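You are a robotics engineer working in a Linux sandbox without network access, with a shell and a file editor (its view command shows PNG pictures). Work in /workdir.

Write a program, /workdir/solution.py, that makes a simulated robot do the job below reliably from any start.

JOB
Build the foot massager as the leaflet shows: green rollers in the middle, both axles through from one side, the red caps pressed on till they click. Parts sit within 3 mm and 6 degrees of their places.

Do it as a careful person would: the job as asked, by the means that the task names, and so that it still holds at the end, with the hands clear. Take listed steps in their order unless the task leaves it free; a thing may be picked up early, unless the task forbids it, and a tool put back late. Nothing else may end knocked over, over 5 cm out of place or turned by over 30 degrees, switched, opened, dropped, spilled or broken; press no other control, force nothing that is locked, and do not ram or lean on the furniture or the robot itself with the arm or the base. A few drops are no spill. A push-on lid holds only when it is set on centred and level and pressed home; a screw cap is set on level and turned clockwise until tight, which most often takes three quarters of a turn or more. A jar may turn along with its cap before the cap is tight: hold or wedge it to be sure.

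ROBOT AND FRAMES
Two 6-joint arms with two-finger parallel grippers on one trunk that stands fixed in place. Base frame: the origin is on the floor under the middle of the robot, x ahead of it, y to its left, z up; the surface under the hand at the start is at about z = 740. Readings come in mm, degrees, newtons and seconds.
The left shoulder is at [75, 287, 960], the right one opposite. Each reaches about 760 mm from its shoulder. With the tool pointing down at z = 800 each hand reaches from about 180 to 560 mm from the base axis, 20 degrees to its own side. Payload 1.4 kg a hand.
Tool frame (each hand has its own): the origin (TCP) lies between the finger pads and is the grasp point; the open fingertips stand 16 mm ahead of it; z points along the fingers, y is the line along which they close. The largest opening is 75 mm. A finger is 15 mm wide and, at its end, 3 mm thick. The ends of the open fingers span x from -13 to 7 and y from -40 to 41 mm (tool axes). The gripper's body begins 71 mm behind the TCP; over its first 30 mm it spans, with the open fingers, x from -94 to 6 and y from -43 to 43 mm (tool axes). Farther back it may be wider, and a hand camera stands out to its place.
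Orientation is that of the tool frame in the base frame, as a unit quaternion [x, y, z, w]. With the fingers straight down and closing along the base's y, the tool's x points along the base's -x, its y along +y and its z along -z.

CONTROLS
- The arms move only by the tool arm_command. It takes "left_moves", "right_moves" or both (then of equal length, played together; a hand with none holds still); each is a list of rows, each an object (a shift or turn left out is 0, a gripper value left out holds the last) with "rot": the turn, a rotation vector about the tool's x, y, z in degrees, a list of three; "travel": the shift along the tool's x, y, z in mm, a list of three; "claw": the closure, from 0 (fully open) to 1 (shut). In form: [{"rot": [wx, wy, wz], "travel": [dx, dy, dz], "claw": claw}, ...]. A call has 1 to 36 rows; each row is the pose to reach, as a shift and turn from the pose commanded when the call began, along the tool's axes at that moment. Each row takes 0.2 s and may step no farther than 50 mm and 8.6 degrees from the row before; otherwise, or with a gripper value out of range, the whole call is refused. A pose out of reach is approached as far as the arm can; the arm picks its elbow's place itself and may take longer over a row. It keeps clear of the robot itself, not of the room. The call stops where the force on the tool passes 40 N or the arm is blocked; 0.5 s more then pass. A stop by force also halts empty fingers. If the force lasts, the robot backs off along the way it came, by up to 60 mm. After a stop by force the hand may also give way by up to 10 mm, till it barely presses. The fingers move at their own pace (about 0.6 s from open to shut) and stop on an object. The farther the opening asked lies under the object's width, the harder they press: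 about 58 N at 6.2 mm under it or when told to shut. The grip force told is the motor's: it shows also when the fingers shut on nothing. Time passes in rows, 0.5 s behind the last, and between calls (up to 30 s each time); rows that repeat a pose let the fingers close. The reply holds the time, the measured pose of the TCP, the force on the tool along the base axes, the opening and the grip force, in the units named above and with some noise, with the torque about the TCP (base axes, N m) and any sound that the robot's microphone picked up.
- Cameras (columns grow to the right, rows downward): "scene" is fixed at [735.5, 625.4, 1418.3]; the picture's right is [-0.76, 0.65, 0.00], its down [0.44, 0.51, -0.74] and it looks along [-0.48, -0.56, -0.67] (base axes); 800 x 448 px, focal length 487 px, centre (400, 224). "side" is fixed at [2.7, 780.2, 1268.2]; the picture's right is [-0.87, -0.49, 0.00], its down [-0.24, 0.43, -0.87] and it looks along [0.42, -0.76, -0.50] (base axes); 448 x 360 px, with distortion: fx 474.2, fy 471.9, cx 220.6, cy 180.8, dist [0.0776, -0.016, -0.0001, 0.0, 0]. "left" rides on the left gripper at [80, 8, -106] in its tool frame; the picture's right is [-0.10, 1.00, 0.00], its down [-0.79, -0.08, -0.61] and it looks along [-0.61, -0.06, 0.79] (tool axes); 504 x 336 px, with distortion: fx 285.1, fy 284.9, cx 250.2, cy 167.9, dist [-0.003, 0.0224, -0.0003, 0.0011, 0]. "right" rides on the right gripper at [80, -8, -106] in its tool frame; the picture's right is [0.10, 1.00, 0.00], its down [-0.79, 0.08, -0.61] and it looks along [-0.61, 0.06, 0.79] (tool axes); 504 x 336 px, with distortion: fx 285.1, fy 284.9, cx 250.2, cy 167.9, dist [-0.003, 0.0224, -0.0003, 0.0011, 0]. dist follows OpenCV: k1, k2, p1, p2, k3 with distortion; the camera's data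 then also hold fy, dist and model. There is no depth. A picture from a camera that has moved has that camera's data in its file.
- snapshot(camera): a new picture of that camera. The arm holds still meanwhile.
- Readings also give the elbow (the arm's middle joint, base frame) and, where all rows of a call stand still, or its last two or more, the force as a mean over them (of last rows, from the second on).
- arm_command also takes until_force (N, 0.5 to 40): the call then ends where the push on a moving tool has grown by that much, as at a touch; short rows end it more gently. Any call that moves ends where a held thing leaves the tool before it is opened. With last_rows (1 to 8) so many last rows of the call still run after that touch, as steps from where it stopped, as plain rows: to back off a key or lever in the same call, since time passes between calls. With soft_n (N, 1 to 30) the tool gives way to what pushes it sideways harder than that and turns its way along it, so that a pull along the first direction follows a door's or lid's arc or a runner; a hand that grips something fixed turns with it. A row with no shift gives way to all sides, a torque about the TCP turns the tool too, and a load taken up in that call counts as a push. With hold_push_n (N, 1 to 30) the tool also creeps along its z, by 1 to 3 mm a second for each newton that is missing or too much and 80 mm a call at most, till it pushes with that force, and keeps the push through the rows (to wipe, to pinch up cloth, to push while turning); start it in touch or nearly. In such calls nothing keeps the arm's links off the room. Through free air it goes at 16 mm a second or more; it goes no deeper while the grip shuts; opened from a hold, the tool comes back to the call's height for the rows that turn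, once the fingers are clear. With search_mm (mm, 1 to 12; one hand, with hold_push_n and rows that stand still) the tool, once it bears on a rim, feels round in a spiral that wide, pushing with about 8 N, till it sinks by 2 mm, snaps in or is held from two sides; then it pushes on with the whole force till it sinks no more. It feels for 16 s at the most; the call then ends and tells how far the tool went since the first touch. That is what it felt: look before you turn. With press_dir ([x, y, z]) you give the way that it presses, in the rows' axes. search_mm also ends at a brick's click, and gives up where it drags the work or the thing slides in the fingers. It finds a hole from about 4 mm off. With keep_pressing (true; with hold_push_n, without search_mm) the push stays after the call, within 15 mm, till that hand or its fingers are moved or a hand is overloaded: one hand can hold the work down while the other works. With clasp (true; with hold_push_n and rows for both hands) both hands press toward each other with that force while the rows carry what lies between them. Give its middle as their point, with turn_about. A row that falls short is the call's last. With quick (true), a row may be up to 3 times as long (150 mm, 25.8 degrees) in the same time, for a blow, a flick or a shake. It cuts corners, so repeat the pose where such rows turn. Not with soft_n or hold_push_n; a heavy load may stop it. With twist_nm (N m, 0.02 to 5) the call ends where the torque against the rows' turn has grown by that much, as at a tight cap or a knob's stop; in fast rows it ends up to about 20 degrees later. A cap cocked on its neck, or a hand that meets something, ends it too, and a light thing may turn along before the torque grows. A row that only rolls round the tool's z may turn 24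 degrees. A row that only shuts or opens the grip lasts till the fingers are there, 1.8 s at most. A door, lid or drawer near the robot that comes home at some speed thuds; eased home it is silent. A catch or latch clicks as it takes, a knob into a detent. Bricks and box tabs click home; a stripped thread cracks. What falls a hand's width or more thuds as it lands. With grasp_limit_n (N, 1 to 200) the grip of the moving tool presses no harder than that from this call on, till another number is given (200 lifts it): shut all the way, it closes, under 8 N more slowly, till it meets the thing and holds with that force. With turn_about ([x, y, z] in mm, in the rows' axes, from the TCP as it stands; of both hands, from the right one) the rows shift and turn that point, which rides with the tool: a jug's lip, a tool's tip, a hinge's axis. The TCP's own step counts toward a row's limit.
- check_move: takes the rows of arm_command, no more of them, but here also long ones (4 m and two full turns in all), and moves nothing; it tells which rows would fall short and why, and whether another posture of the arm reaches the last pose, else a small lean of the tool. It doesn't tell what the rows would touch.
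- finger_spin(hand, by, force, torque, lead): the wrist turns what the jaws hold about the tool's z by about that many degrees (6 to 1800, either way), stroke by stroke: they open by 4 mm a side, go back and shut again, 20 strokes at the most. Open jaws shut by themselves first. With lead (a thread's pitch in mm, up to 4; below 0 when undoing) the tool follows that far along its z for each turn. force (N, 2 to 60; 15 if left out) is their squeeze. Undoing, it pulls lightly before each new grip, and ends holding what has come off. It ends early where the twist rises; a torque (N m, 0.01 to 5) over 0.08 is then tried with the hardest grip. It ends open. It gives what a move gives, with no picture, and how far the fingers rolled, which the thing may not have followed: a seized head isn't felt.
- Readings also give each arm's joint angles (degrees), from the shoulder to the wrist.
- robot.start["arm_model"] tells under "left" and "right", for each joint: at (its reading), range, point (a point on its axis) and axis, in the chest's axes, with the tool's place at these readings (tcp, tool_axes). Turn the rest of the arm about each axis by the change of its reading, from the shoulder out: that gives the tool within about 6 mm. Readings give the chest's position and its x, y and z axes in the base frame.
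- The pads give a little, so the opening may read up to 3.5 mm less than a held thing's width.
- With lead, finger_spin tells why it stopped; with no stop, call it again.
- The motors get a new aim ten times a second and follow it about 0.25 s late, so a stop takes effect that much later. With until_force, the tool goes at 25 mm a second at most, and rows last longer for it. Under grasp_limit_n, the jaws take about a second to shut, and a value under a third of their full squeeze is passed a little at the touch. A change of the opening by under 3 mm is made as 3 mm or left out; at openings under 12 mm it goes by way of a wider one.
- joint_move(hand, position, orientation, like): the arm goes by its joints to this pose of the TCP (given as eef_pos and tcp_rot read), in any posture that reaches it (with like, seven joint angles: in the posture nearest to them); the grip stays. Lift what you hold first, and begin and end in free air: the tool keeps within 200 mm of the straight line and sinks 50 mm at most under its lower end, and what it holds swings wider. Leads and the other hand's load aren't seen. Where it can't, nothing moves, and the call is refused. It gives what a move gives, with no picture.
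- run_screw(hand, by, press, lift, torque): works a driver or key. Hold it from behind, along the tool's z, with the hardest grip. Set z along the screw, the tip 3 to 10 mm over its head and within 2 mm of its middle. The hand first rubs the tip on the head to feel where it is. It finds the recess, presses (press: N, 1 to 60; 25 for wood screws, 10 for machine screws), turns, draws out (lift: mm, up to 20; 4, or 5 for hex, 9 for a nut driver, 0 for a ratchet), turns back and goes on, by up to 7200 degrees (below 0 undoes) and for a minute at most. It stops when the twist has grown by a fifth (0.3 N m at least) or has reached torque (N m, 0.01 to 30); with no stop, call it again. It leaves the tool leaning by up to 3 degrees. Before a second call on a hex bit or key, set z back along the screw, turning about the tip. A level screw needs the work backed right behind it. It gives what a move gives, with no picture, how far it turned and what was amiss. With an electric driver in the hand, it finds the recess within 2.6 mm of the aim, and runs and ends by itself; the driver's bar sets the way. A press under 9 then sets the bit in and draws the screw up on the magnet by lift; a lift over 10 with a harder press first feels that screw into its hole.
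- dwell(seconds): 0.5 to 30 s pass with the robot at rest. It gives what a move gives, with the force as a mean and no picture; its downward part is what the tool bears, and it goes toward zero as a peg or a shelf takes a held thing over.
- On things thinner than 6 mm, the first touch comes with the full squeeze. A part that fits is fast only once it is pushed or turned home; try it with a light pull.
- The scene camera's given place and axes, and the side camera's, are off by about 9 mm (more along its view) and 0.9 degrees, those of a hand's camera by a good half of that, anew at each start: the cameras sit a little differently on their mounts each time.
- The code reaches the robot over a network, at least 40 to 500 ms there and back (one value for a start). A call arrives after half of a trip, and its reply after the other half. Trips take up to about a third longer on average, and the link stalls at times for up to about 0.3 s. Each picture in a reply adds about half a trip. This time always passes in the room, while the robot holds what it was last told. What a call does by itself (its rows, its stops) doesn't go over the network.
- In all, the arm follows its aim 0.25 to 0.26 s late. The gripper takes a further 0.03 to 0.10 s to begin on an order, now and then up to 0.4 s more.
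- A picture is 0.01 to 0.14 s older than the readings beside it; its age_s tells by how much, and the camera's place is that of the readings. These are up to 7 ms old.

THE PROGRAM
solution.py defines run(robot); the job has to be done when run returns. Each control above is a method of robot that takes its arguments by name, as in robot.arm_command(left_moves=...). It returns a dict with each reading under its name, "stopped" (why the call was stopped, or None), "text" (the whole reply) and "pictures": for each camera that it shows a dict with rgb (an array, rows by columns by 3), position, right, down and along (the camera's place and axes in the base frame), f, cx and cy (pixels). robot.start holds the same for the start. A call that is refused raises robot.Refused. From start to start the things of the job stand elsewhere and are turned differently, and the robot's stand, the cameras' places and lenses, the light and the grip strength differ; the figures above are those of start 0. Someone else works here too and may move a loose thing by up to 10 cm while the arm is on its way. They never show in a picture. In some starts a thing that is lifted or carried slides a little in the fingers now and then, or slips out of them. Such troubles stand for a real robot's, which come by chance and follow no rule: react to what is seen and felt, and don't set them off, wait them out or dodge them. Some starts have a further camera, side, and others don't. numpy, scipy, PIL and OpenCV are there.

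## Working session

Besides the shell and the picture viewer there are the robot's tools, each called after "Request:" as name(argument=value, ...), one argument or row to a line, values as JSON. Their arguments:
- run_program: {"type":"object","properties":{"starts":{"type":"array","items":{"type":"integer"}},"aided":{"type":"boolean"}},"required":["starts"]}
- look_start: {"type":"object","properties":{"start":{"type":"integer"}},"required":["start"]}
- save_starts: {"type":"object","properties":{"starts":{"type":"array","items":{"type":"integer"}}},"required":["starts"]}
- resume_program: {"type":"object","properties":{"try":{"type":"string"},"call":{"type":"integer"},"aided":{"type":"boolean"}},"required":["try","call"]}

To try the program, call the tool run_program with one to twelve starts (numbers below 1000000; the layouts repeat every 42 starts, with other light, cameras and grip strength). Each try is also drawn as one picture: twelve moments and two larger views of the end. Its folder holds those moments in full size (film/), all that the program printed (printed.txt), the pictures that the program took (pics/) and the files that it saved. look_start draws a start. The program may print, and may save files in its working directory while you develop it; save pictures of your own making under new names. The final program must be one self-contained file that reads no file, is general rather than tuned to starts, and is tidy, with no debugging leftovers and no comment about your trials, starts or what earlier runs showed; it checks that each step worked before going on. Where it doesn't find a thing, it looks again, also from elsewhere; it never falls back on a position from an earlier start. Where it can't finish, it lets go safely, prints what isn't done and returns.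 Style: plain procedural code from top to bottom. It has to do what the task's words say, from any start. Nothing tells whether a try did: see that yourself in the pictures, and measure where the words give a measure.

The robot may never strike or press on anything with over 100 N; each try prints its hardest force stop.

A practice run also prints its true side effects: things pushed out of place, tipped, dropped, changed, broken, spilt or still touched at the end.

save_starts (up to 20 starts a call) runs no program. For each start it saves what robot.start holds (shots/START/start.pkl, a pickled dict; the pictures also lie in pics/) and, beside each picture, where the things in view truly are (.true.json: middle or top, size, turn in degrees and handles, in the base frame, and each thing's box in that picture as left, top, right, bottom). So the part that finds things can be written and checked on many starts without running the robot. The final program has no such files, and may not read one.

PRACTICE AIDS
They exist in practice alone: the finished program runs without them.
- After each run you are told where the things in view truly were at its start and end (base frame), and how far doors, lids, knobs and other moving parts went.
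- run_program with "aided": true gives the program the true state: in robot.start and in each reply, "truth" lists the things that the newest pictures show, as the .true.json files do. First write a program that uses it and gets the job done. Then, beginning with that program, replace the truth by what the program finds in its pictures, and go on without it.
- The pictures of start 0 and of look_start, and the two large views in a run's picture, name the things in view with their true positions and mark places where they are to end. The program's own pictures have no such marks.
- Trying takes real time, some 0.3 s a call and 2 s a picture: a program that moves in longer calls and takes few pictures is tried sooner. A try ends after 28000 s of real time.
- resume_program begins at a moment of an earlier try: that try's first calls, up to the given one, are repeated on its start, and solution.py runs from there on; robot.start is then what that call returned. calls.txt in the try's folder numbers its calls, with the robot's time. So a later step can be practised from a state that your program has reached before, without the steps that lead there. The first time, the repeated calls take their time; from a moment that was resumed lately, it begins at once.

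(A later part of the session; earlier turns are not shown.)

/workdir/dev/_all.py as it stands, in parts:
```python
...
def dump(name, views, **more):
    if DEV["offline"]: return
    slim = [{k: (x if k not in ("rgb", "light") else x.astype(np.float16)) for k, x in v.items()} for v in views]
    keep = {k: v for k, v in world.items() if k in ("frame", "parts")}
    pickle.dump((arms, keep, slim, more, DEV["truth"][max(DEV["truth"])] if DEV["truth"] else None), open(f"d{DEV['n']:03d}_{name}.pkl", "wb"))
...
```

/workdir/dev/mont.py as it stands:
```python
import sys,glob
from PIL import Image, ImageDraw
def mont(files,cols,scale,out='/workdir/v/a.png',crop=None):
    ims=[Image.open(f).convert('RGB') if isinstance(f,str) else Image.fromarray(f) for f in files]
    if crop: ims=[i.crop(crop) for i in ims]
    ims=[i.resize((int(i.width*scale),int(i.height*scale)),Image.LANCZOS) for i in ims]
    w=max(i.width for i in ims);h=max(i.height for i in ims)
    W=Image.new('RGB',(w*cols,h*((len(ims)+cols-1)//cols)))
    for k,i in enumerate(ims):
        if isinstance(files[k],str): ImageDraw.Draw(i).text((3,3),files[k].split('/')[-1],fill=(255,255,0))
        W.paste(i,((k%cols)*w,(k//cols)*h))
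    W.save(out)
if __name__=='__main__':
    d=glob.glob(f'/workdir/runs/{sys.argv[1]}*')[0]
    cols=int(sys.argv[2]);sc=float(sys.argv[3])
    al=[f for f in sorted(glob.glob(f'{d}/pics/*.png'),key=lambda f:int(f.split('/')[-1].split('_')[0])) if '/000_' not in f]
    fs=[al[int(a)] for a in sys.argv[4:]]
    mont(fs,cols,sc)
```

Request:
run_program(
  starts=[94,90,92,136],
  aided=true,
)

```text
start 94: the program ran to its end; ended at 1111 s after 759 calls; force stops 0; side effects: none; picture: runs/044_start94/film.png
truly, at the start (base frame, mm): massager frame middle [487.0, -1.0, 767.0], turned -104.0 degrees; ribbed roller middle [576.0, -220.0, 772.0], turned 65.0 degrees; studded roller middle [576.0, -360.0, 772.0], turned -96.0 degrees; ribbed roller middle [501.0, -290.0, 772.0], turned -145.0 degrees; ribbed roller middle [501.0, -360.0, 772.0], turned -158.0 degrees; studded roller middle [501.0, -220.0, 772.0], turned -12.0 degrees; ribbed roller middle [576.0, -290.0, 772.0], turned -96.0 degrees; steel axle middle [404.0, 221.0, 760.0], turned 0.0 degrees; steel axle middle [458.0, 221.0, 760.0], turned 0.0 degrees; axle cap middle [441.0, -261.0, 761.0], turned 90.0 degrees; axle cap middle [441.0, -321.0, 761.0], turned 90.0 degrees
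truly, at the end (base frame, mm): massager frame middle [371.0, -59.0, 767.0], turned -91.0 degrees; ribbed roller middle [405.0, -20.0, 774.0], turned 179.0 degrees; studded roller middle [338.0, -58.0, 774.0], turned 179.0 degrees; ribbed roller middle [403.0, -103.0, 774.0], turned -1.0 degrees; ribbed roller middle [337.0, -101.0, 774.0], turned 179.0 degrees; studded roller middle [404.0, -60.0, 774.0], turned -2.0 degrees; ribbed roller middle [339.0, -18.0, 774.0], turned -1.0 degrees; steel axle middle [338.0, -56.0, 775.0], turned -1.0 degrees; steel axle middle [405.0, -58.0, 775.0], turned -1.0 degrees; axle cap middle [402.0, -147.0, 775.0], turned 178.0 degrees; axle cap middle [336.0, -145.0, 775.0], turned -1.0 degrees
BUILT

start 90: the program ran to its end; ended at 1318 s after 794 calls; force stops 0; side effects: none; picture: runs/044_start90/film.png
truly, at the start (base frame, mm): massager frame middle [483.0, 37.0, 767.0], turned -29.0 degrees; ribbed roller middle [476.0, -120.0, 772.0], turned 65.0 degrees; studded roller middle [476.0, -260.0, 772.0], turned -96.0 degrees; ribbed roller middle [401.0, -190.0, 772.0], turned -145.0 degrees; ribbed roller middle [401.0, -260.0, 772.0], turned -158.0 degrees; studded roller middle [401.0, -120.0, 772.0], turned -12.0 degrees; ribbed roller middle [476.0, -190.0, 772.0], turned -96.0 degrees; steel axle middle [304.0, 321.0, 760.0], turned 0.0 degrees; steel axle middle [358.0, 321.0, 760.0], turned 0.0 degrees; axle cap middle [341.0, -161.0, 761.0], turned 90.0 degrees; axle cap middle [341.0, -221.0, 761.0], turned 90.0 degrees
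truly, at the end (base frame, mm): massager frame middle [320.0, 33.0, 767.0], turned -91.0 degrees; ribbed roller middle [354.0, 74.0, 774.0], turned -1.0 degrees; studded roller middle [287.0, 33.0, 774.0], turned 179.0 degrees; ribbed roller middle [353.0, -10.0, 774.0], turned -1.0 degrees; ribbed roller middle [287.0, -8.0, 774.0], turned -1.0 degrees; studded roller middle [354.0, 32.0, 774.0], turned -1.0 degrees; ribbed roller middle [288.0, 75.0, 774.0], turned -1.0 degrees; steel axle middle [288.0, 37.0, 775.0], turned -1.0 degrees; steel axle middle [354.0, 35.0, 775.0], turned -1.0 degrees; axle cap middle [352.0, -55.0, 775.0], turned 179.0 degrees; axle cap middle [286.0, -53.0, 775.0], turned 179.0 degrees
Mishap: the brown part isn't where it was
Mishap: the brown part isn't where it was
BUILT

start 92: the program ran to its end; ended at 1114 s after 678 calls; force stops 0; side effects: none; picture: runs/044_start92/film.png
truly, at the start (base frame, mm): massager frame middle [468.0, 174.0, 767.0], turned 7.0 degrees; ribbed roller middle [476.0, -220.0, 772.0], turned 65.0 degrees; studded roller middle [476.0, -360.0, 772.0], turned -96.0 degrees; ribbed roller middle [401.0, -290.0, 772.0], turned -145.0 degrees; ribbed roller middle [401.0, -360.0, 772.0], turned -158.0 degrees; studded roller middle [401.0, -220.0, 772.0], turned -12.0 degrees; ribbed roller middle [476.0, -290.0, 772.0], turned -96.0 degrees; steel axle middle [304.0, 221.0, 760.0], turned 0.0 degrees; steel axle middle [358.0, 221.0, 760.0], turned 0.0 degrees; axle cap middle [333.0, -219.0, 759.0], turned -176.0 degrees; axle cap middle [341.0, -321.0, 761.0], turned 90.0 degrees; leaflet middle [731.0, -106.0, 873.0], turned -82.0 degrees
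truly, at the end (base frame, mm): massager frame middle [330.0, -64.0, 767.0], turned 91.0 degrees; ribbed roller middle [362.0, -22.0, 774.0], turned 1.0 degrees; studded roller middle [297.0, -64.0, 774.0], turned 1.0 degrees; ribbed roller middle [363.0, -105.0, 774.0], turned 1.0 degrees; ribbed roller middle [297.0, -106.0, 774.0], turned 1.0 degrees; studded roller middle [363.0, -63.0, 774.0], turned 1.0 degrees; ribbed roller middle [296.0, -23.0, 774.0], turned 1.0 degrees; steel axle middle [297.0, -62.0, 775.0], turned 1.0 degrees; steel axle middle [363.0, -61.0, 775.0], turned 1.0 degrees; axle cap middle [364.0, -150.0, 775.0], turned -179.0 degrees; axle cap middle [298.0, -151.0, 775.0], turned 1.0 degrees
BUILT

start 136: the program ran to its end; ended at 1283 s after 772 calls; force stops 0; side effects: none; picture: runs/044_start136/film.png
truly, at the start (base frame, mm): massager frame middle [487.0, -1.0, 767.0], turned -104.0 degrees; ribbed roller middle [576.0, -220.0, 772.0], turned 65.0 degrees; studded roller middle [576.0, -360.0, 772.0], turned -96.0 degrees; ribbed roller middle [501.0, -290.0, 772.0], turned -145.0 degrees; ribbed roller middle [501.0, -360.0, 772.0], turned -158.0 degrees; studded roller middle [501.0, -220.0, 772.0], turned -12.0 degrees; ribbed roller middle [576.0, -290.0, 772.0], turned -96.0 degrees; steel axle middle [404.0, 221.0, 760.0], turned 0.0 degrees; steel axle middle [458.0, 221.0, 760.0], turned 0.0 degrees; axle cap middle [441.0, -261.0, 761.0], turned 90.0 degrees; axle cap middle [441.0, -321.0, 761.0], turned 90.0 degrees
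truly, at the end (base frame, mm): massager frame middle [392.0, -54.0, 767.0], turned -90.0 degrees; ribbed roller middle [425.0, -13.0, 774.0], turned 0.0 degrees; studded roller middle [359.0, -54.0, 774.0], turned 180.0 degrees; ribbed roller middle [425.0, -97.0, 774.0], turned 0.0 degrees; ribbed roller middle [359.0, -96.0, 774.0], turned 180.0 degrees; studded roller middle [425.0, -54.0, 774.0], turned 0.0 degrees; ribbed roller middle [359.0, -14.0, 774.0], turned 180.0 degrees; steel axle middle [359.0, -51.0, 775.0], turned 0.0 degrees; steel axle middle [425.0, -51.0, 775.0], turned 0.0 degrees; axle cap middle [424.0, -141.0, 775.0], turned 180.0 degrees; axle cap middle [359.0, -141.0, 775.0], turned 180.0 degrees
BUILT
```

```bash
cd /workdir && grep -n snapshot runs/043_start94/calls.txt | awk '{printf "%s:%s ", $1,$2}' | sed 's/[0-9]*:\([0-9]*\):/\1@/g' | cut -c1-1500; echo; ls runs/043_start94/pics/*.png | wc -l; ls runs/043_start94/pics/*.png | sed 's/.*\///' | sort -n | tr '\n' ' ' | cut -c1-2000; ./lg 044_start94 | grep -e 'work place' -e 'axle in' -e 'frame at' -e 'held seen' | cut -c1-170 | head -30
```

```text
3@5.6 5@9.2 7@11.7 9@14.4 11@16.3 13@19.0 16@23.8 18@26.9 20@28.8 22@31.8 24@33.7 26@36.4 28@44.9 30@48.2 32@51.7 34@55.2 36@58.8 41@73.0 43@76.4 45@80.0 47@83.4 49@87.0 52@101.0 65@123.1 69@134.2 71@137.7 73@141.4 75@144.8 77@148.4 80@158.6 82@162.4 84@166.0 86@169.6 88@172.9 92@181.5 94@186.8 106@203.9 123@226.2 125@228.6 128@233.0 130@238.3 144@256.9 164@282.2 166@284.6 169@288.6 171@294.0 182@309.7 204@336.4 206@338.8 210@346.3 212@352.4 223@368.7 231@378.8 233@381.7 235@384.2 250@398.1 261@408.0 275@421.0 291@435.8 306@449.6 323@465.4 337@478.3 354@494.0 361@507.3 363@509.3 367@519.7 372@528.9 374@530.9 379@541.0 381@543.3 386@553.6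 388@555.6 393@567.1 395@569.7 400@579.6 402@581.6 407@591.8 409@593.8 414@604.1 416@606.1 421@616.5 423@618.5 428@630.1 430@632.6 435@642.5 437@644.8 442@654.9 444@656.9 449@667.1 451@669.2 

94
000_left.png 000_right.png 000_scene.png 000_side.png 004_left.png 006_left.png 009_left.png 011_left.png 013_left.png 016_left.png 019_right.png 022_right.png 024_right.png 026_right.png 029_right.png 031_right.png 034_right.png 036_right.png 039_right.png 041_right.png 044_right.png 051_left.png 053_left.png 056_left.png 058_left.png 061_left.png 065_right.png 082_right.png 087_left.png 089_left.png 092_left.png 094_left.png 096_left.png 100_right.png 103_right.png 105_right.png 107_right.png 110_right.png 114_right.png 117_right.png 130_right.png 149_right.png 151_right.png 155_right.png 157_right.png 172_right.png 194_right.png 196_right.png 200_right.png 202_right.png 214_right.png 237_right.png 240_right.png 244_left.png 246_left.png 258_right.png 267_right.png 269_right.png 271_right.png 287_right.png 298_right.png 313_right.png 329_right.png 345_right.png 363_right.png 377_right.png 395_right.png 402_right.png 404_right.png 409_right.png 414_right.png 416_right.png 421_right.png 423_right.png 429_right.png 431_right.png 436_right.png 438_right.png 444_right.png 446_right.png 451_right.png 453_right.png 458_right.png 460_right.png 466_right.png 468_right.png 473_right.png 475_right.png 481_right.png 483_right.png 488_right.png 490_right.png 495_right.png 497_right.png 
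[49 88s] work place [530. -80.] -95.00 16.24 6.87 8
[49 88s] frame at [ 485.7   -2.7 -103.9] cost 18.72 16.24
[64 122s] frame at [472.3 -78.3 -94.7] cost inf 16.24
[80 147s] frame at [526.2 -79.3 -94.5] cost 16.28 16.24
[120 230s] held seen 0 1 89 0.92 1 [-0.1 -0.4 -0.   0.   0.2  0. ]
[164 287s] held seen 0 1 75 0.82 1 [-0.1 -0.2  1.7  0.   0.   0.1]
[228 374s] held seen 0 1 92 0.88 1 [ 0.2 -0.8  1.3 -0.   0.8  0.1]
[270 434s] held seen 0 1 49 1.00 1 [ 0.8  0.6  1.2 -0.  -0.7  0.9]
[276 442s] held seen 0 2 149 0.98 2 [ 2.4  0.7 -1.4 -0.   0.2 -0.3]
[290 456s] axle in -157 (0, 0) True 0 [ 1.6 -0.3 -1.4 -0.5  0.   0.4] frame [528.0, -76.0, 767.0] -94.0 
[293 458s] axle in -140 (0, 0) True 0 [-1.9  0.5 -1.2 -0.3  0.2  0.3] frame [528.0, -76.0, 767.0] -94.0 
[300 464s] axle in -100 (0, 0) True 0 [-1.9  0.3 -0.8  0.   0.4  0.3] frame [528.0, -76.0, 767.0] -94.0 stee[-104.6   33.8   35. ]
[307 470s] axle in -58 (0, 0) True 0 [-3.4  0.1 -0.2 -0.2  0.5  0.2] frame [528.0, -76.0, 767.0] -94.0 stee[-65.4  32.5  36. ]
[314 476s] axle in -18 (0, 0) True 0 [-0.6  0.4 -0.1  0.1  0.6  0.4] frame [528.0, -76.0, 767.0] -94.0 stee[-22.3  32.5  36. ]
[318 480s] axle in 2 (0, 0) True 0 [-3.6  0.2  0.3 -0.3  0.5  0.3] frame [528.0, -76.0, 767.0] -95.0 stee[-5.9 32.6 36. ]
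[348 528s] held seen 0 1 84 0.88 1 [-0.2 -0.3  2.   0.  -0.2 -0. ]
[398 592s] held seen 0 1 85 0.88 1 [-0.2 -0.9  1.4 -0.  -0.2 -0.1]
[436 645s] held seen 0 1 92 0.89 1 [ 0.1 -0.8  1.2  0.   0.5  0.1]
[473 699s] held seen 0 1 46 1.00 1 [ 0.7  0.6  1.1 -0.  -0.3  0.7]
[481 709s] held seen 0 2 168 0.94 2 [ 1.4  0.7 -1.8 -0.   0.1 -0. ]
[492 720s] axle in -157 (0, 0) True 0 [ 0.5  0.4 -0.9 -0.3  0.1  0.2] frame [527.0, -76.0, 767.0] -95.0 stee[-6.9 33.5 35. ]
[496 723s] axle in -140 (0, 0) True 0 [-0.1  0.6 -1.1 -0.2  0.   0.1] frame [527.0, -76.0, 767.0] -95.0 stee[-6.9 33.5 35. ]
[503 729s] axle in -100 (0, 0) True 0 [-1.7  0.4 -0.9  0.2  0.1  0.3] frame [527.0, -76.0, 767.0] -95.0 stee[-104.5  -33.2   35. ] stee[-6.9 33.5 35. ]
[510 735s] axle in -58 (0, 0) True 0 [-2.6  0.2 -0.6 -0.1  0.5  0.3] frame [527.0, -76.0, 767.0] -95.0 stee[-64.4 -32.7  35. ] stee[-6.9 33.5 35. ]
[517 741s] axle in -18 (0, 0) True 0 [-3.9  0.2 -0.4 -0.3  0.3  0.4] frame [527.0, -76.0, 767.0] -95.0 stee[-25.3 -32.3  35. ] stee[-6.  33.6 35. ]
[522 745s] axle in 2 (0, 0) True 0 [-1.4 -0.  -0.7 -0.4  0.5  0.4] frame [527.0, -76.0, 767.0] -95.0 stee[ -4.2 -32.5  35. ] stee[-6.  33.6 35. ]
[524 748s] work place [360. -60.] -90.00 8.58 8.58 8
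[524 748s] frame at [524.6 -78.8 -94.9] cost 94.20 8.58
[542 782s] frame at [367.  -61.1 -91.8] cost 6.22 4.30
[585 868s] held seen 0 2 36 0.97 2 [ 1.2 -0.5  0.5 -0.  -0.6  0. ]
```

```bash
cd /workdir && python3 - <<'E'
import sys; sys.path.insert(0,'/workdir/dev')
from lib import *
d='/workdir/runs/043_start94/pics/'
mont([d+n+'.png' for n in ('246_left','258_right','267_right','269_right','271_right','287_right','313_right','363_right','409_right')],3,1.0,'/tmp/a.png')
E
```

```text
(no output)
```

View /tmp/a.png

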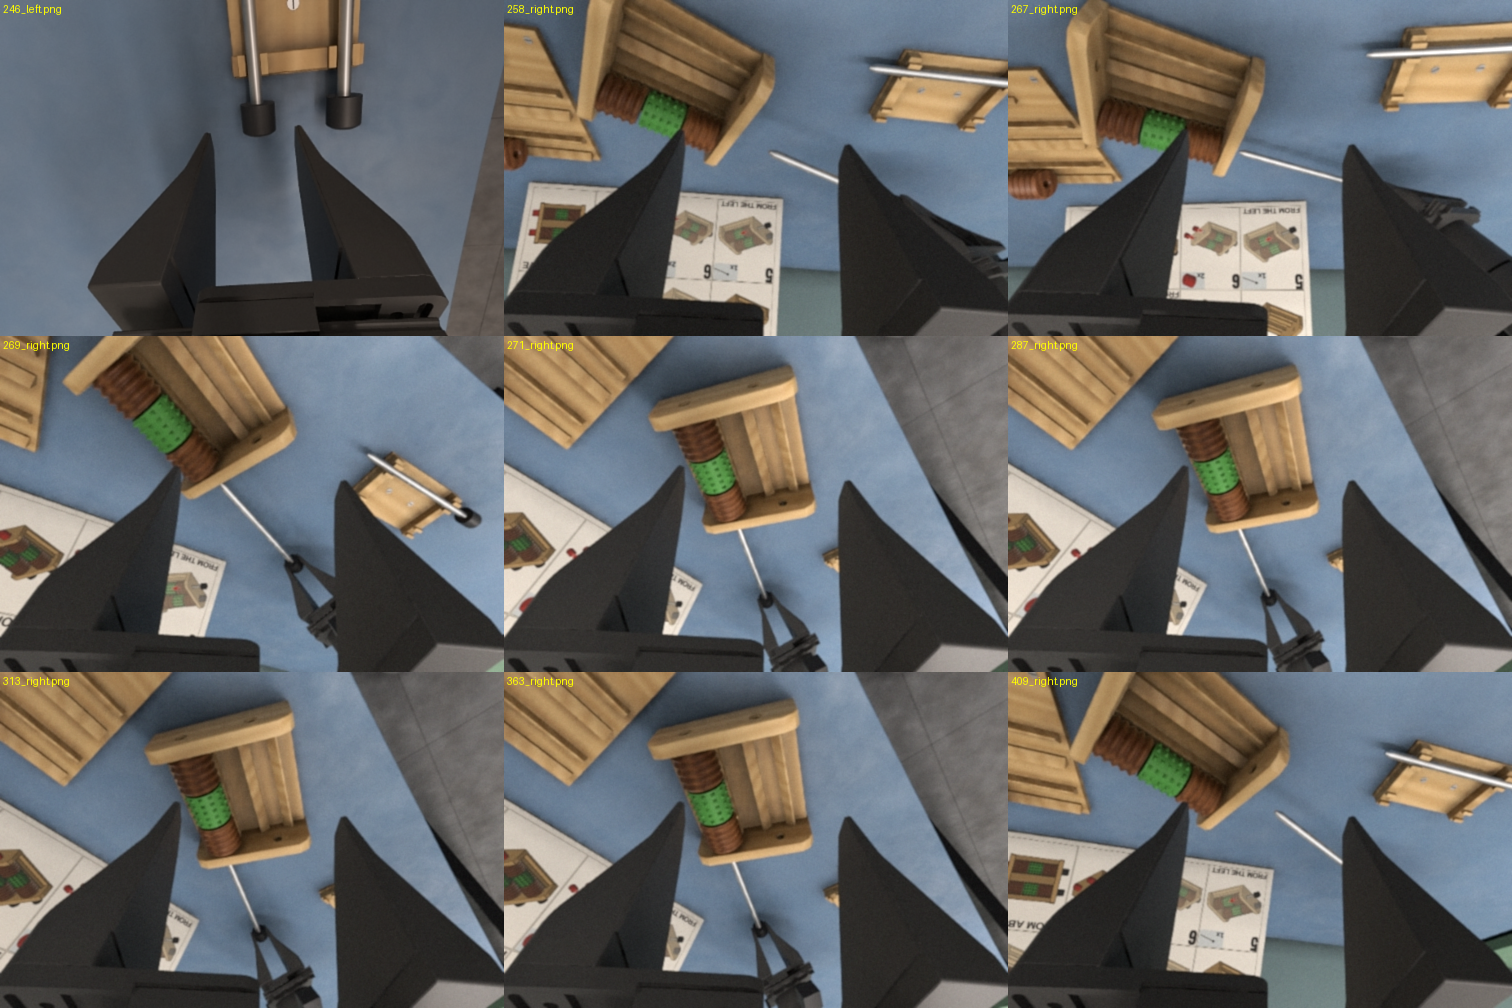

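```bash
cd /workdir && cat > solution.py <<'E'
import pickle
def run(robot):
    out=[robot.start]
    for c in ("scene","left","right"):
        r=robot.snapshot(camera=c); out.append(r)
        for t in r.get("truth",[]):
            if 'axle' in t['name'] and 'cap' not in t['name'] or 'frame' in t['name']: print(c,t)
    print(r['text'])
    pickle.dump(out,open('snaps.pkl','wb'))
E
```

```text
(no output)
```

Request:
resume_program(
  try="043_start94",
  call=235,
  aided=true,
)

```text
start 94: the program ran to its end; ended at 385 s after 3 calls; force stops 0; side effects: fr axle1 is still touched; picture: runs/045_start94/film.png
truly, at the start (base frame, mm): massager frame middle [487.0, -1.0, 767.0], turned -104.0 degrees; ribbed roller middle [576.0, -220.0, 772.0], turned 65.0 degrees; studded roller middle [576.0, -360.0, 772.0], turned -96.0 degrees; ribbed roller middle [501.0, -290.0, 772.0], turned -145.0 degrees; ribbed roller middle [501.0, -360.0, 772.0], turned -158.0 degrees; studded roller middle [501.0, -220.0, 772.0], turned -12.0 degrees; ribbed roller middle [576.0, -290.0, 772.0], turned -96.0 degrees; steel axle middle [404.0, 221.0, 760.0], turned 0.0 degrees; steel axle middle [458.0, 221.0, 760.0], turned 0.0 degrees; axle cap middle [441.0, -261.0, 761.0], turned 90.0 degrees; axle cap middle [441.0, -321.0, 761.0], turned 90.0 degrees
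truly, at the end (base frame, mm): massager frame middle [449.0, -58.0, 767.0], turned -114.0 degrees; ribbed roller middle [496.0, -34.0, 774.0], turned 156.0 degrees; studded roller middle [576.0, -360.0, 772.0], turned -96.0 degrees; ribbed roller middle [462.0, -111.0, 773.0], turned -24.0 degrees; ribbed roller middle [501.0, -360.0, 772.0], turned -158.0 degrees; studded roller middle [479.0, -72.0, 773.0], turned 156.0 degrees; ribbed roller middle [576.0, -290.0, 772.0], turned -96.0 degrees; steel axle middle [404.0, 221.0, 760.0], turned 0.0 degrees; steel axle middle [551.0, 91.0, 773.0], turned -26.0 degrees; axle cap middle [441.0, -261.0, 761.0], turned 90.0 degrees; axle cap middle [441.0, -321.0, 761.0], turned 90.0 degrees; leaflet middle [775.0, -109.0, 873.0], turned -88.0 degrees
scene {'name': 'massager frame', 'centre': [449.0, -58.0, 767.0], 'size': [152.0, 140.0, 54.0], 'yaw': -114.0, 'tilt': 0, 'foot_top_z': [740.0, 794.0]}
scene {'name': 'steel axle', 'centre': [404.0, 221.0, 760.0], 'size': [22.0, 22.0, 188.0], 'yaw': 0.0, 'tilt': 90, 'foot_top_z': [747.0, 773.0]}
scene {'name': 'steel axle', 'centre': [551.0, 91.0, 773.0], 'size': [22.0, 22.0, 188.0], 'yaw': -26.0, 'tilt': 90, 'foot_top_z': [757.0, 789.0]}
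left {'name': 'massager frame', 'centre': [449.0, -58.0, 767.0], 'size': [152.0, 140.0, 54.0], 'yaw': -114.0, 'tilt': 0, 'foot_top_z': [740.0, 794.0]}
left {'name': 'steel axle', 'centre': [404.0, 221.0, 760.0], 'size': [22.0, 22.0, 188.0], 'yaw': 0.0, 'tilt': 90, 'foot_top_z': [747.0, 773.0]}
left {'name': 'steel axle', 'centre': [551.0, 91.0, 773.0], 'size': [22.0, 22.0, 188.0], 'yaw': -26.0, 'tilt': 90, 'foot_top_z': [757.0, 789.0]}
right {'name': 'massager frame', 'centre': [449.0, -58.0, 767.0], 'size': [152.0, 140.0, 54.0], 'yaw': -114.0, 'tilt': 0, 'foot_top_z': [740.0, 794.0]}
right {'name': 'steel axle', 'centre': [404.0, 221.0, 760.0], 'size': [22.0, 22.0, 188.0], 'yaw': 0.0, 'tilt': 90, 'foot_top_z': [747.0, 773.0]}
right {'name': 'steel axle', 'centre': [551.0, 91.0, 773.0], 'size': [22.0, 22.0, 188.0], 'yaw': -26.0, 'tilt': 90, 'foot_top_z': [757.0, 789.0]}
taken
```

```bash
cd /workdir && cp final_v1.py solution.py && python3 -c "import ast;ast.parse(open('solution.py').read())" && wc -l solution.py && ls src && ls runs | tail -20
```

```text
2202 solution.py
a_geom.py
b_shapes.py
c_vision.py
d_calibration.py
e_motion.py
f_survey.py
g_parts.py
h_frame.py
i_handling.py
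j_steps.py
k_main.py
042_start49
042_start56
042_start60
043_start104
043_start109
043_start111
043_start114
043_start117
043_start88
043_start90
043_start92
043_start93
043_start94
043_start96
043_start97
044_start136
044_start90
044_start92
044_start94
045_start94
```

```bash
cd /workdir && cat src/j_steps.py src/k_main.py
```

```text
# ---------------------------------------------------------------- the rollers

def see_rollers():
    """Measure the seated rollers along their axis. Those that have left their cradles count as loose again."""
    views = {side: see_frame("right", yaw_of(world["frame"]) + 90, 55 * side) for side in (-1, 1)}
    dump("seated2", list(views.values()))  #D
    rollers, strays = seated(ROLLERS), []
    for part in rollers:
        part["seat"][0, 3] = np.clip(part["seat"][0, 3], -ROLLER_LENGTH, ROLLER_LENGTH)
    for part in rollers:
        near = [view for side, view in views.items() if side != -part["side"]]
        others = things(part)[1:]
        found = fit_part(near, place_of(part), part["kind"], [4, 2, 0.5, 0.01, 0.5, 3], others)
        offset = to_step(inv(place_of(part)) @ found["place"])
        share = max(coloured(view, found["place"], SHAPES[part["kind"]], others + [(world["frame"], CHEEKS)])
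                    for view in near)
        if (found["sure"] or share > 0.5) and abs(offset[1]) < 3.5 and abs(offset[5]) < 8:
            part["seat"] = part["seat"] @ shift(x=offset[0])
        elif not seated(["axle"], np.sign(part["seat"][1, 3])):
            strays.append(part)
        say("   seated", part["kind"], part["seat"][:2, 3], found["agree"], found["share"], offset, "STRAY" if strays and strays[-1] is part else "")  #D
    for side, view in views.items(): show(view, things()[:1] + [(place_of(p), SHAPES[p["kind"]]) for p in world["parts"] if "seat" in p], f"seated{side}")  #D
    for part in strays:
        forget(part)
    for kind in {part["kind"] for part in strays}:
        search(kind, "right", world["frame"][:3, 3])


def over_frame(hand, spot):
    """Bring the hand to a pose that depends on the frame's place, and see that the frame is there."""
    confirmed = False
    for _ in range(4):
        travel(hand, spot())
        view = snap(hand)
        if not take_in_frame(view) and not confirmed:
            confirmed = bool(see_frame(hand))
        elif miss(hand, spot()) < 12:
            return view
    raise Mishap("the frame isn't where it was")


def lay_roller(kind, row, side):
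    """Lower a roller into its cradle. An outer one comes down clear of its cheek and is then pushed up to it."""
    hand = WORKER[kind]
    fetch(kind)
    held = arms[hand]["held"]
    others = {part["side"]: part["seat"][0, 3] for part in seated(ROLLERS, row)}
    if not side:
        x = (others[1] + others[-1]) / 2
    else:
        x = side * max(OUTER_SEAT - 5, (OUTER_SEAT + ROLLER_LENGTH + side * others.get(0, -20 * side)) / 2)
    lean = lean_at(hand, [shift(z=z) @ seat(kind, row, x) for z in (50, 5)], inv(held["grip"]), ROLLER_GAP, things())

    def spot(dx=0, z=50):
        return world["frame"] @ shift(z=z) @ seat(kind, row, x + dx) @ turn(x=lean) @ inv(held["grip"])

    if not sight_held(hand, [over_frame(hand, spot)]):
        sight_from_other(hand, (x, row * ROW, 60), 280, [(60, 40)])
    touched_frame()
    for dx in (0, 2.5, -2.5, 5, -5) if 0 in others or not side else (0, -3 * side, -6 * side):
        settle(hand, spot(dx, 49), 0.8, focus(loose=tool(hand)[2, :3]))
        if creep(hand, spot(dx, 4), 7, 3) or miss(hand, spot(dx, 4)) < 7:
            break
        check_hold(hand)
        move(hand, spot(dx, 49), touching=True)
    else:
        put_down(hand)
        for each in ROLLERS:
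            search(each, hand, world["frame"][:3, 3])
        raise Mishap("the roller meets something on its way down")
    if side:
        dx = side * (OUTER_SEAT + 3) - x
        creep(hand, spot(dx, 0), 6)
    settle(hand, spot(dx, -0.5), 1.2, tries=2)
    check_hold(hand)
    say("laid", lean, dx, apply(inv(world["frame"]), held_place(hand)[:3, 3]))  #D
    release(hand, ROLLER_GAP, spot()[:3, :3] @ held["grip"][:3, 2] * 45)
    world["parts"].append(dict(kind=kind, side=side, seat=seat(kind, row, side * OUTER_SEAT)))


def shift_roller(part, distance):
    """Slide a seated roller along the frame's x."""
    hand, hold = "right", shift(z=4) @ HOLD[part["kind"]]
    lean = lean_at(hand, [shift(x, 0, z) @ part["seat"] for x, z in ((0, 45), (0, 2), (distance / 2, 2))],
                   hold, ROLLER_GAP, things(part))

    def spot(z=45):
        return world["frame"] @ part["seat"] @ turn(x=lean) @ shift(z=z) @ hold

    set_gap(hand, ROLLER_GAP)
    over_frame(hand, spot)
    settle(hand, spot(), 1.0, focus(loose=tool(hand)[2, :3]))
    touched_frame()
    if creep(hand, spot(0), 12):
        settle(hand, spot(0), 1.0, tries=4)
        if shut(hand, 2 * ROLLER_RADIUS):
            goal = shift(*world["frame"][:3, 0] * distance) @ tool(hand)
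            creep(hand, goal, 5)
            settle(hand, goal, 0.7, tries=3)
            say("shifted", part["kind"], distance, to_step(inv(world["frame"]) @ tool(hand) @ inv(goal) @ world["frame"]))  #D
            part["seat"] = shift(x=distance) @ part["seat"]
        elif not seated(["axle"], np.sign(part["seat"][1, 3])):
            forget(part)
    release(hand, ROLLER_GAP, (spot() - spot(0))[:3, 3])
    if all(other is not part for other in world["parts"]):
        search(part["kind"], hand, middle_of(part))


def fill_row(row):
    """Lay the rollers that a row lacks: first the brown ones at the cheeks, then the green one between them."""
    for _ in range(10):
        held = arms["right"]["held"]
        if not held and seated(ROLLERS):
            see_rollers()
        there = {part["side"]: part for part in seated(ROLLERS, row)}
        lacking = [side for side in (-1, 1, 0) if side not in there]
        astray = [part for side, part in there.items() if side and side * part["seat"][0, 3] < PITCH]
        if not lacking:
            return
        if lacking == [0] and astray and not held:
            shift_roller(astray[0], astray[0]["side"] * (OUTER_SEAT + 2) - astray[0]["seat"][0, 3])
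        else:
            lay_roller("brown" if lacking[0] else "green", row, lacking[0])
        say("TRUTH", truth_local())  #D
    raise Mishap("the rollers don't stay in their cradles")


def space_rollers():
    """Spread the rollers evenly, which their axles have dragged to one side."""
    for tolerance in (1.2, 1.2, 1.4, 1.7, 2.0):
        see_rollers()
        jobs = [(part, part["side"] * PITCH - np.clip(part["seat"][0, 3], -OUTER_SEAT, OUTER_SEAT))
                for part in seated(ROLLERS)]
        jobs = [(part, way) for part, way in jobs if (way * part["side"] or abs(way)) > tolerance]
        if not jobs:
            return
        for part, distance in sorted(jobs, key=lambda job: -job[0]["side"] * np.sign(job[1])):
            shift_roller(part, distance)
        say("TRUTH", truth_local())  #D
    raise Mishap("the rollers don't stay evenly spaced")


# ---------------------------------------------------------------- the axles

AXLE_STAGES = (-157, -140, -100, -58, -18, 2)     # each ends just past a place where the tip may catch
GLINT = 1.5                                       # by which the bright steel is seen too high
TIP_OFFSETS = ((0, 0), (0, -2), (0, 2), (2, 0), (-2, 0), (0, -4), (3, -2), (-3, -2))


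def watch_frame(before):
    """Follow the frame with the right camera, which stands still. Gives the new fit."""
    seen = fit_frame(snap("right"), before["place"])
    if not seen["score"]:
        raise Mishap("the frame isn't where it was")
    moved = to_step(inv(before["place"]) @ seen["place"])
    touched_frame(world["frame"] @ flat(*moved[:2], 0, moved[5]))
    return seen


def push_axle(row):
    """Push an axle through a row. Where its tip catches, draw it back a little and aim it beside the last try."""
    hand = "left"
    fetch("axle")
    held = arms[hand]["held"]
    lean = lean_at(hand, [seat("axle", row, x) for x in (-AXLE_TRAVEL, 5)], HOLD["axle"])

    def spot(x, y=0, z=0):
        """The axle at x from home, with its tip set off by y and z: once well inside, by a tilt about the hole."""
        depth = SHAFT_LENGTH + x - 7
        aside = turn(0, -z / depth / RAD, y / depth / RAD) if depth > 40 else shift(0, y, z)
        axle = seat("axle", row, 7) @ aside @ shift(x - 7, 0, GLINT)
        return world["frame"] @ axle @ turn(x=lean) @ inv(held["grip"])

    near = seat("axle", -1, -AXLE_TRAVEL)       # here the table is behind the steel, and not the white leaflet
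    travel(hand, raised(hand, world["frame"] @ near @ turn(x=lean_at(hand, [near], HOLD["axle"])) @ inv(held["grip"])))
    sight_from_other(hand, (-80, 0, 45), 310, [(115, 45)])
    weights = focus(apply(held["grip"], [(0, 0, 0), (SHAFT_LENGTH, 0, 0)]), held["grip"][:3, 0])
    travel(hand, spot(-AXLE_TRAVEL))
    settle(hand, spot(8 - AXLE_TRAVEL), 1.2, weights)
    sight_from_other(hand, (-80, 0, 30), 310, [(105, 45), (140, 10)])
    spare = line(hand, arms[hand]["q"], spot(5), 70)
    view = look("right", apply(world["frame"], (0, 0, 25)), yaw_of(world["frame"]) + 160, 30, 320, 28, spare)
    seen = fit_frame(view, world["frame"]) if view else dict(score=0)
    if not seen["score"] or gap_between(seen["place"], world["frame"])[0] > 6:
        raise Mishap("the frame isn't where it was")
    settle(hand, spot(10 - AXLE_TRAVEL), 1.0, weights)
    touched_frame()
    for x in AXLE_STAGES:
        for offset in TIP_OFFSETS:
            if any(offset):
                creep(hand, spot(x - 26), 12, 8, weights)
                settle(hand, spot(x - 24, *offset), 1.0, weights, 4)
            if creep(hand, spot(x, *offset), 8, 4, weights):
                settle(hand, spot(x, *offset), 2, weights, 3)
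            seen = watch_frame(seen)
            short = (spot(x, *offset) - tool(hand))[:3, 3] @ world["frame"][:3, 0]
            say("axle in", x, offset, short < 4.5, 0, to_step(inv(spot(x) @ held["grip"]) @ held_place(hand)), truth_local("steel"))  #D
            check_hold(hand)
            if x > 0 or short < 4.5:
                break
        else:
            raise Mishap("the axle has caught on its way")
    release(hand, OPENING["axle"], spot(0)[:3, :3] @ held["grip"][:3, :3] @ (-8, 0, 30))
    world["parts"].append(dict(kind="axle", seat=seat("axle", row)))


# ---------------------------------------------------------------- the caps

CAP_OFFSETS = ((0, 0), (0, -2), (0, 2), (2, 0), (-2, 0))
CAP_PLAY = 5    # how far from its depth a cap may seem that is on the tip of its axle
FLEX = 0.05     # the share by which the joints give way further than they read


def strain(hand, point, way):
    """Degrees by which the joints give way for each newton of a push through a point.

    A command far ahead of its hand counts as a block, so the push is aimed as far downward as
    keeps that lead short.
    """
    arm = arms[hand]
    _, axes, points = chain(hand, arm["q"] + arm["zero"], arm["base"])
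    effect = jacobian(axes, points, point)[:3]
    for down in np.arange(0, 0.65, 0.1):
        give = (way - (0, 0, down)) @ effect / RAD / 1000 / STIFFNESS
        if norm(effect @ give) < 4.2:
            break
    say("strain", hand, down, give * 30)  #D
    return give


def clicked():
    """Whether the cap was heard to snap on, and not to pop off since."""
    return world["sounds"][-1:] in (["snap"], ["click"])


def squeeze(point, way, span):
    """Press the hands together along a line, harder and harder, until something clicks.

    The joints are commanded as much further as they give way, so that the hands keep their poses.
    Gives how much closer than span they have come.
    """
    poses = {hand: tool(hand) for hand in HANDS}
    give = {hand: strain(hand, point, SIDE[hand] * way) for hand in HANDS}
    extra = {hand: np.zeros(6) for hand in HANDS}
    bent = {hand: arms[hand]["q"] for hand in HANDS}
    distance, closed = (poses["right"] - poses["left"])[:3, 3] @ way - span, 0
    for force in range(4, 48, 2):
        aims = {}
        for hand, share in zip(HANDS, (0.35, -0.65)):
            q = line(hand, bent[hand], shift(*way * closed * share) @ poses[hand], 50)[-1]
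            extra[hand] = np.clip(extra[hand] + 0.3 * (q - bent[hand]), -3, 3)
            aims[hand] = [q + arms[hand]["droop"] + extra[hand] + (1 + FLEX) * force * give[hand]]
        lead = max(abs(aims[hand][0] - arms[hand]["q"])[0] for hand in HANDS)
        if lead > 9.7 or force > 12 and abs(closed - distance - 1) > CAP_PLAY:
            break
        done = command(aims, hold=1)
        bent = {hand: arms[hand]["q"] - done * FLEX * force * give[hand] for hand in HANDS}
        closed = sum(SIDE[hand] * (tool(hand, bent[hand]) - poses[hand])[:3, 3] @ way for hand in HANDS)
        say("squeeze", force, done, *[to_step(inv(world["frame"]) @ tool(h, bent[h]) @ inv(poses[h]) @ shift(*point) @ pose(world["frame"][:3, :3])) - np.r_[apply(inv(world["frame"]), point), 0, 0, 0] for h in HANDS], closed - distance, world["frame"][:3, :3].T @ world["robot"].last["left_force"], world["frame"][:3, :3].T @ world["robot"].last["right_force"], np.array([(arms[h]["aim"] - arms[h]["q"])[0] for h in HANDS]))  #D
        if DEBUG_SQUEEZE: snap("right"); say("      ", truth_local("axle"))  #D
        if not done or clicked():
            break
    command({hand: list(np.linspace(arm["aim"], bent[hand] + arm["droop"], 13)[1:]) for hand, arm in arms.items()}, 1)
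    say("eased", *[to_step(inv(world["frame"]) @ tool(h) @ inv(poses[h]) @ shift(*point) @ pose(world["frame"][:3, :3])) - np.r_[apply(inv(world["frame"]), point), 0, 0, 0] for h in HANDS], world["robot"].last["left_force"], world["robot"].last["right_force"])  #D
    return closed - distance


def stands_out(view, part):
    """How far a seated axle or cap is seen from its place, along its own x, or None if it isn't seen."""
    fits = [fit_part([view], place_of(part) @ shift(x), part["kind"], [4, 0.5, 0.5, 0.01, 0.1, 0.1], things(part))
            for x in (0, -5, -10, -15)]
    found = max(fits, key=lambda each: each["agree"] * each["share"] ** 2)
    say("   home", part["kind"], [(f["agree"], round(f["share"], 2), round(to_step(inv(place_of(part)) @ f["place"])[0], 1)) for f in fits], to_step(inv(place_of(part)) @ found["place"]))  #D
    show(view, [(world["frame"], FRAME), (found["place"], SHAPES[part["kind"]])], "home", gripper_of(view) + things(part))  #D
    return to_step(inv(place_of(part)) @ found["place"])[0] if found["sure"] else None


def take_end(part):
    """Take a seated axle by its head, or a cap on its tip. Gives how far that stands from home."""
    kind = part["kind"]
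    hand, hold = WORKER[kind], BACKING if kind == "axle" else HOLD[kind]
    lean = lean_at(hand, [part["seat"] @ shift(x) for x in (-25, 0)], hold, OPENING[kind], things()[:1])

    def spot(x=-25, z=45):
        return place_of(part) @ turn(x=lean) @ shift(x, 0, z) @ hold

    arms[hand]["claw"] = 1 - OPENING[kind] / 75
    out = min(stands_out(over_frame(hand, spot), part) or 0, 0)
    move(hand, spot(out - 4, 24))
    settle(hand, spot(out - 4, 24), 1.5)
    touched_frame()
    if creep(hand, spot(out, 0), 9):
        settle(hand, spot(out, 0), 1.2, tries=4)
    if not shut(hand, 2 * KNOB):
        if kind == "cap":
            forget(part)
        raise Mishap("the fingers missed the " + kind + " part at the frame")
    return -out


def offer_cap(row):
    """Slip a cap over the tip of an axle, whose head the left hand takes. Gives how far it is from home."""
    hand = "right"
    fetch("cap")
    held = arms[hand]["held"]
    aside = shift(0, *CAP_OFFSETS[world["misses"] % len(CAP_OFFSETS)])
    lean = lean_at(hand, [seat("cap", row, x) for x in (35, 0)], HOLD["cap"])

    def spot(x=30, z=32):
        return world["frame"] @ aside @ shift(z=z) @ seat("cap", row, x) @ turn(x=lean) @ inv(held["grip"])

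    over_frame(hand, spot)
    sight_from_other(hand, (70, 15 * row, 45), 260, [(50, 40), (-15, 40)])
    say("TRUTH", truth_local("axle"), "thought", apply(inv(world["frame"]), held_place(hand)[:3, 3]))  #D
    out = take_end(*seated(["axle"], row))
    backing = tool("left")
    check_hold(hand)
    weights = focus(apply(held["grip"], [(0, 0, 0), (40, 0, 0)]), held["grip"][:3, 0])
    move(hand, spot(26, 0))
    settle(hand, spot(22, 0), 0.8, weights)
    for x in (17, 13, 9, 5):
        if not creep(hand, spot(x, 0), 5, 2, weights):
            break
    check_hold(hand)
    return out + (tool(hand) - spot(0, 0) + backing - tool("left"))[:3, 3] @ world["frame"][:3, 0]


def press_cap(row):
    """Press a cap on the tip of an axle, whose head the left hand holds against it.

    A cap that doesn't click is drawn off and offered again. As it may have slid in the fingers, it
    is now and then left on the tip instead, and taken afresh.
    """
    if seated(["cap"], row):
        distance = sum(take_end(part) for part in seated(["cap", "axle"], row)[::-1])
    else:
        distance = offer_cap(row)
    cap, way = dict(kind="cap", seat=seat("cap", row)), world["frame"][:3, 0]
    span = (tool("right") - tool("left"))[:3, 3] @ way - distance
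    world["sounds"] = []
    touched_frame()
    for _ in range(2):
        depth = squeeze(middle_of(cap), way, span) - 1
        if clicked() or abs(depth) > CAP_PLAY:
            break
    world["misses"] += not clicked()
    if arms["right"]["held"]:
        if not clicked() and (depth < -CAP_PLAY or world["misses"] % 2):
            raise Mishap("the cap hasn't gone on the axle")
        check_hold("right")
        world["parts"].append(cap)
    set_gap("right", OPENING["cap"])
    for hand in HANDS:
        release(hand, OPENING["cap"], -50 * tool(hand)[:3, 2])
    if not clicked():
        raise Mishap("the cap hasn't clicked")


# ---------------------------------------------------------------- the job

def look_round():
    """Find the frame and the parts, and calibrate both arms.

    If one arm cannot see the frame, this is done again once the frame has been brought nearer.
    """
    for _ in range(2):
        world["views"] = []
        if not find_frame(survey("left") + survey("right")):
            raise Mishap("the frame is not to be seen")
        map_table(25)
        for hand in ("right", "left"):
            study_frame(hand, 5)
        map_table(0)
        for kind in SHAPES:
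            register(world["views"], kind)
        say("parts", [(p["kind"], p["place"][:3, 3], round(yaw_of(p["place"]))) for p in world["parts"]])  #D
        if all(map(trained, HANDS)):
            return
        place_frame()


def set_frame():
    """Stand the frame at the place of work and refine the calibration there."""
    place_frame()
    for hand in HANDS:
        study_frame(hand, 5)
    world["work place"] = world["frame"]
    say("misfits", [round(s["misfit"]) for s in world["sightings"]], [arms[h]["zero"] for h in HANDS])  #D


def build_row(row):
    fill_row(row)
    push_axle(row)


def square_frame():
    """Stand the frame where the shoulders can bear a hard push along the axles, if it can be moved."""
    if leverage(world["frame"][None]) > LONGEST_LEVER and world["misses"] < 3:
        world["misses"] += 1
        set_frame()


def check_build():
    """Space the rollers, and see that the axles and the caps are home."""
    space_rollers()
    for hand, kind, x in (("left", "axle", -70), ("right", "cap", 70)):
        view = see_frame(hand, yaw_of(world["frame"]) + 90, x)
        for part in seated([kind]):
            out = stands_out(view, part)
            if out is None or abs(out) > 3:
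                raise Mishap("the " + kind + " part isn't home")


def recover():
    """Bring both hands up from the work, and look for what they have lost."""
    lost = []
    for hand in ("right", "left"):
        arm = arms[hand]
        if arm["held"] and slipped(hand):
            lost.append((arm["held"]["kind"], hand, held_place(hand)[:3, 3]))
            arm["held"] = None
        elif arm["held"] and "put" in arm["held"]:
            lost.append((arm["held"]["kind"], hand, arm["held"]["put"][:3, 3]))
            lower_onto_table(hand, arm["held"]["put"])
        elif not arm["held"] and arm["claw"] == 1:
            set_gap(hand, min(arm["gap"] + 14, 75))
        draw_back(hand)
        if not arm["held"]:
            arm["claw"] = 0.0
    for kind, hand, near in lost:
        search(kind, hand, near)


def attempt(step, *details):
    """Do a step, afresh after each mishap. Tells whether it was done."""
    world["misses"] = 0
    for failures in range(14):
        world.update(failures=failures, views=[])
        try:
            if failures:
                recover()
            if not close(world.get("work place", world["frame"]), world["frame"], 30, 10):
                set_frame()
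            step(*details)
            return True
        except (Mishap, ValueError, world["robot"].Refused) as mishap:
            print("Mishap:", mishap)
            say("MISHAP", mishap, "\n", traceback.format_exc().split("\n")[-4:-2], truth_local()); checkpoint(f"mishap{DEV['n']}")  #D
    return False


def let_go():
    """Put down what the hands hold and take them out of the way."""
    for hand in HANDS:
        try:
            recover()
            if arms[hand]["held"]:
                park(OTHER[hand])
                put_down(hand)
            park(hand)
        except (Mishap, ValueError, world["robot"].Refused) as mishap:
            print("Mishap:", mishap)


STEPS = [("finding the parts", look_round), ("setting the frame", set_frame),
         ("the first row of rollers and its axle", build_row, 1), ("the second row and its axle", build_row, -1),
         ("squaring the frame", square_frame), ("the first cap", press_cap, 1), ("the second cap", press_cap, -1),
         ("spacing the rollers", check_build)]


def run(robot):
    world.update(robot=robot, frame=np.eye(4), sightings=[], stands=[], views=[], parts=[], sounds=[])
    for hand in HANDS:
        set_up_arm(hand, robot.start)
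    note(robot.start)
    for hand in HANDS:
        sight_fingers(prepare(hand, robot.start["pictures"][hand]))
    for i, (_, *step) in enumerate(STEPS):
        if not attempt(*step):
            print("Not done:", ", ".join(name for name, *_ in STEPS[i:]))
            break
    else:
        print("The massager is built.")
    let_go()
```

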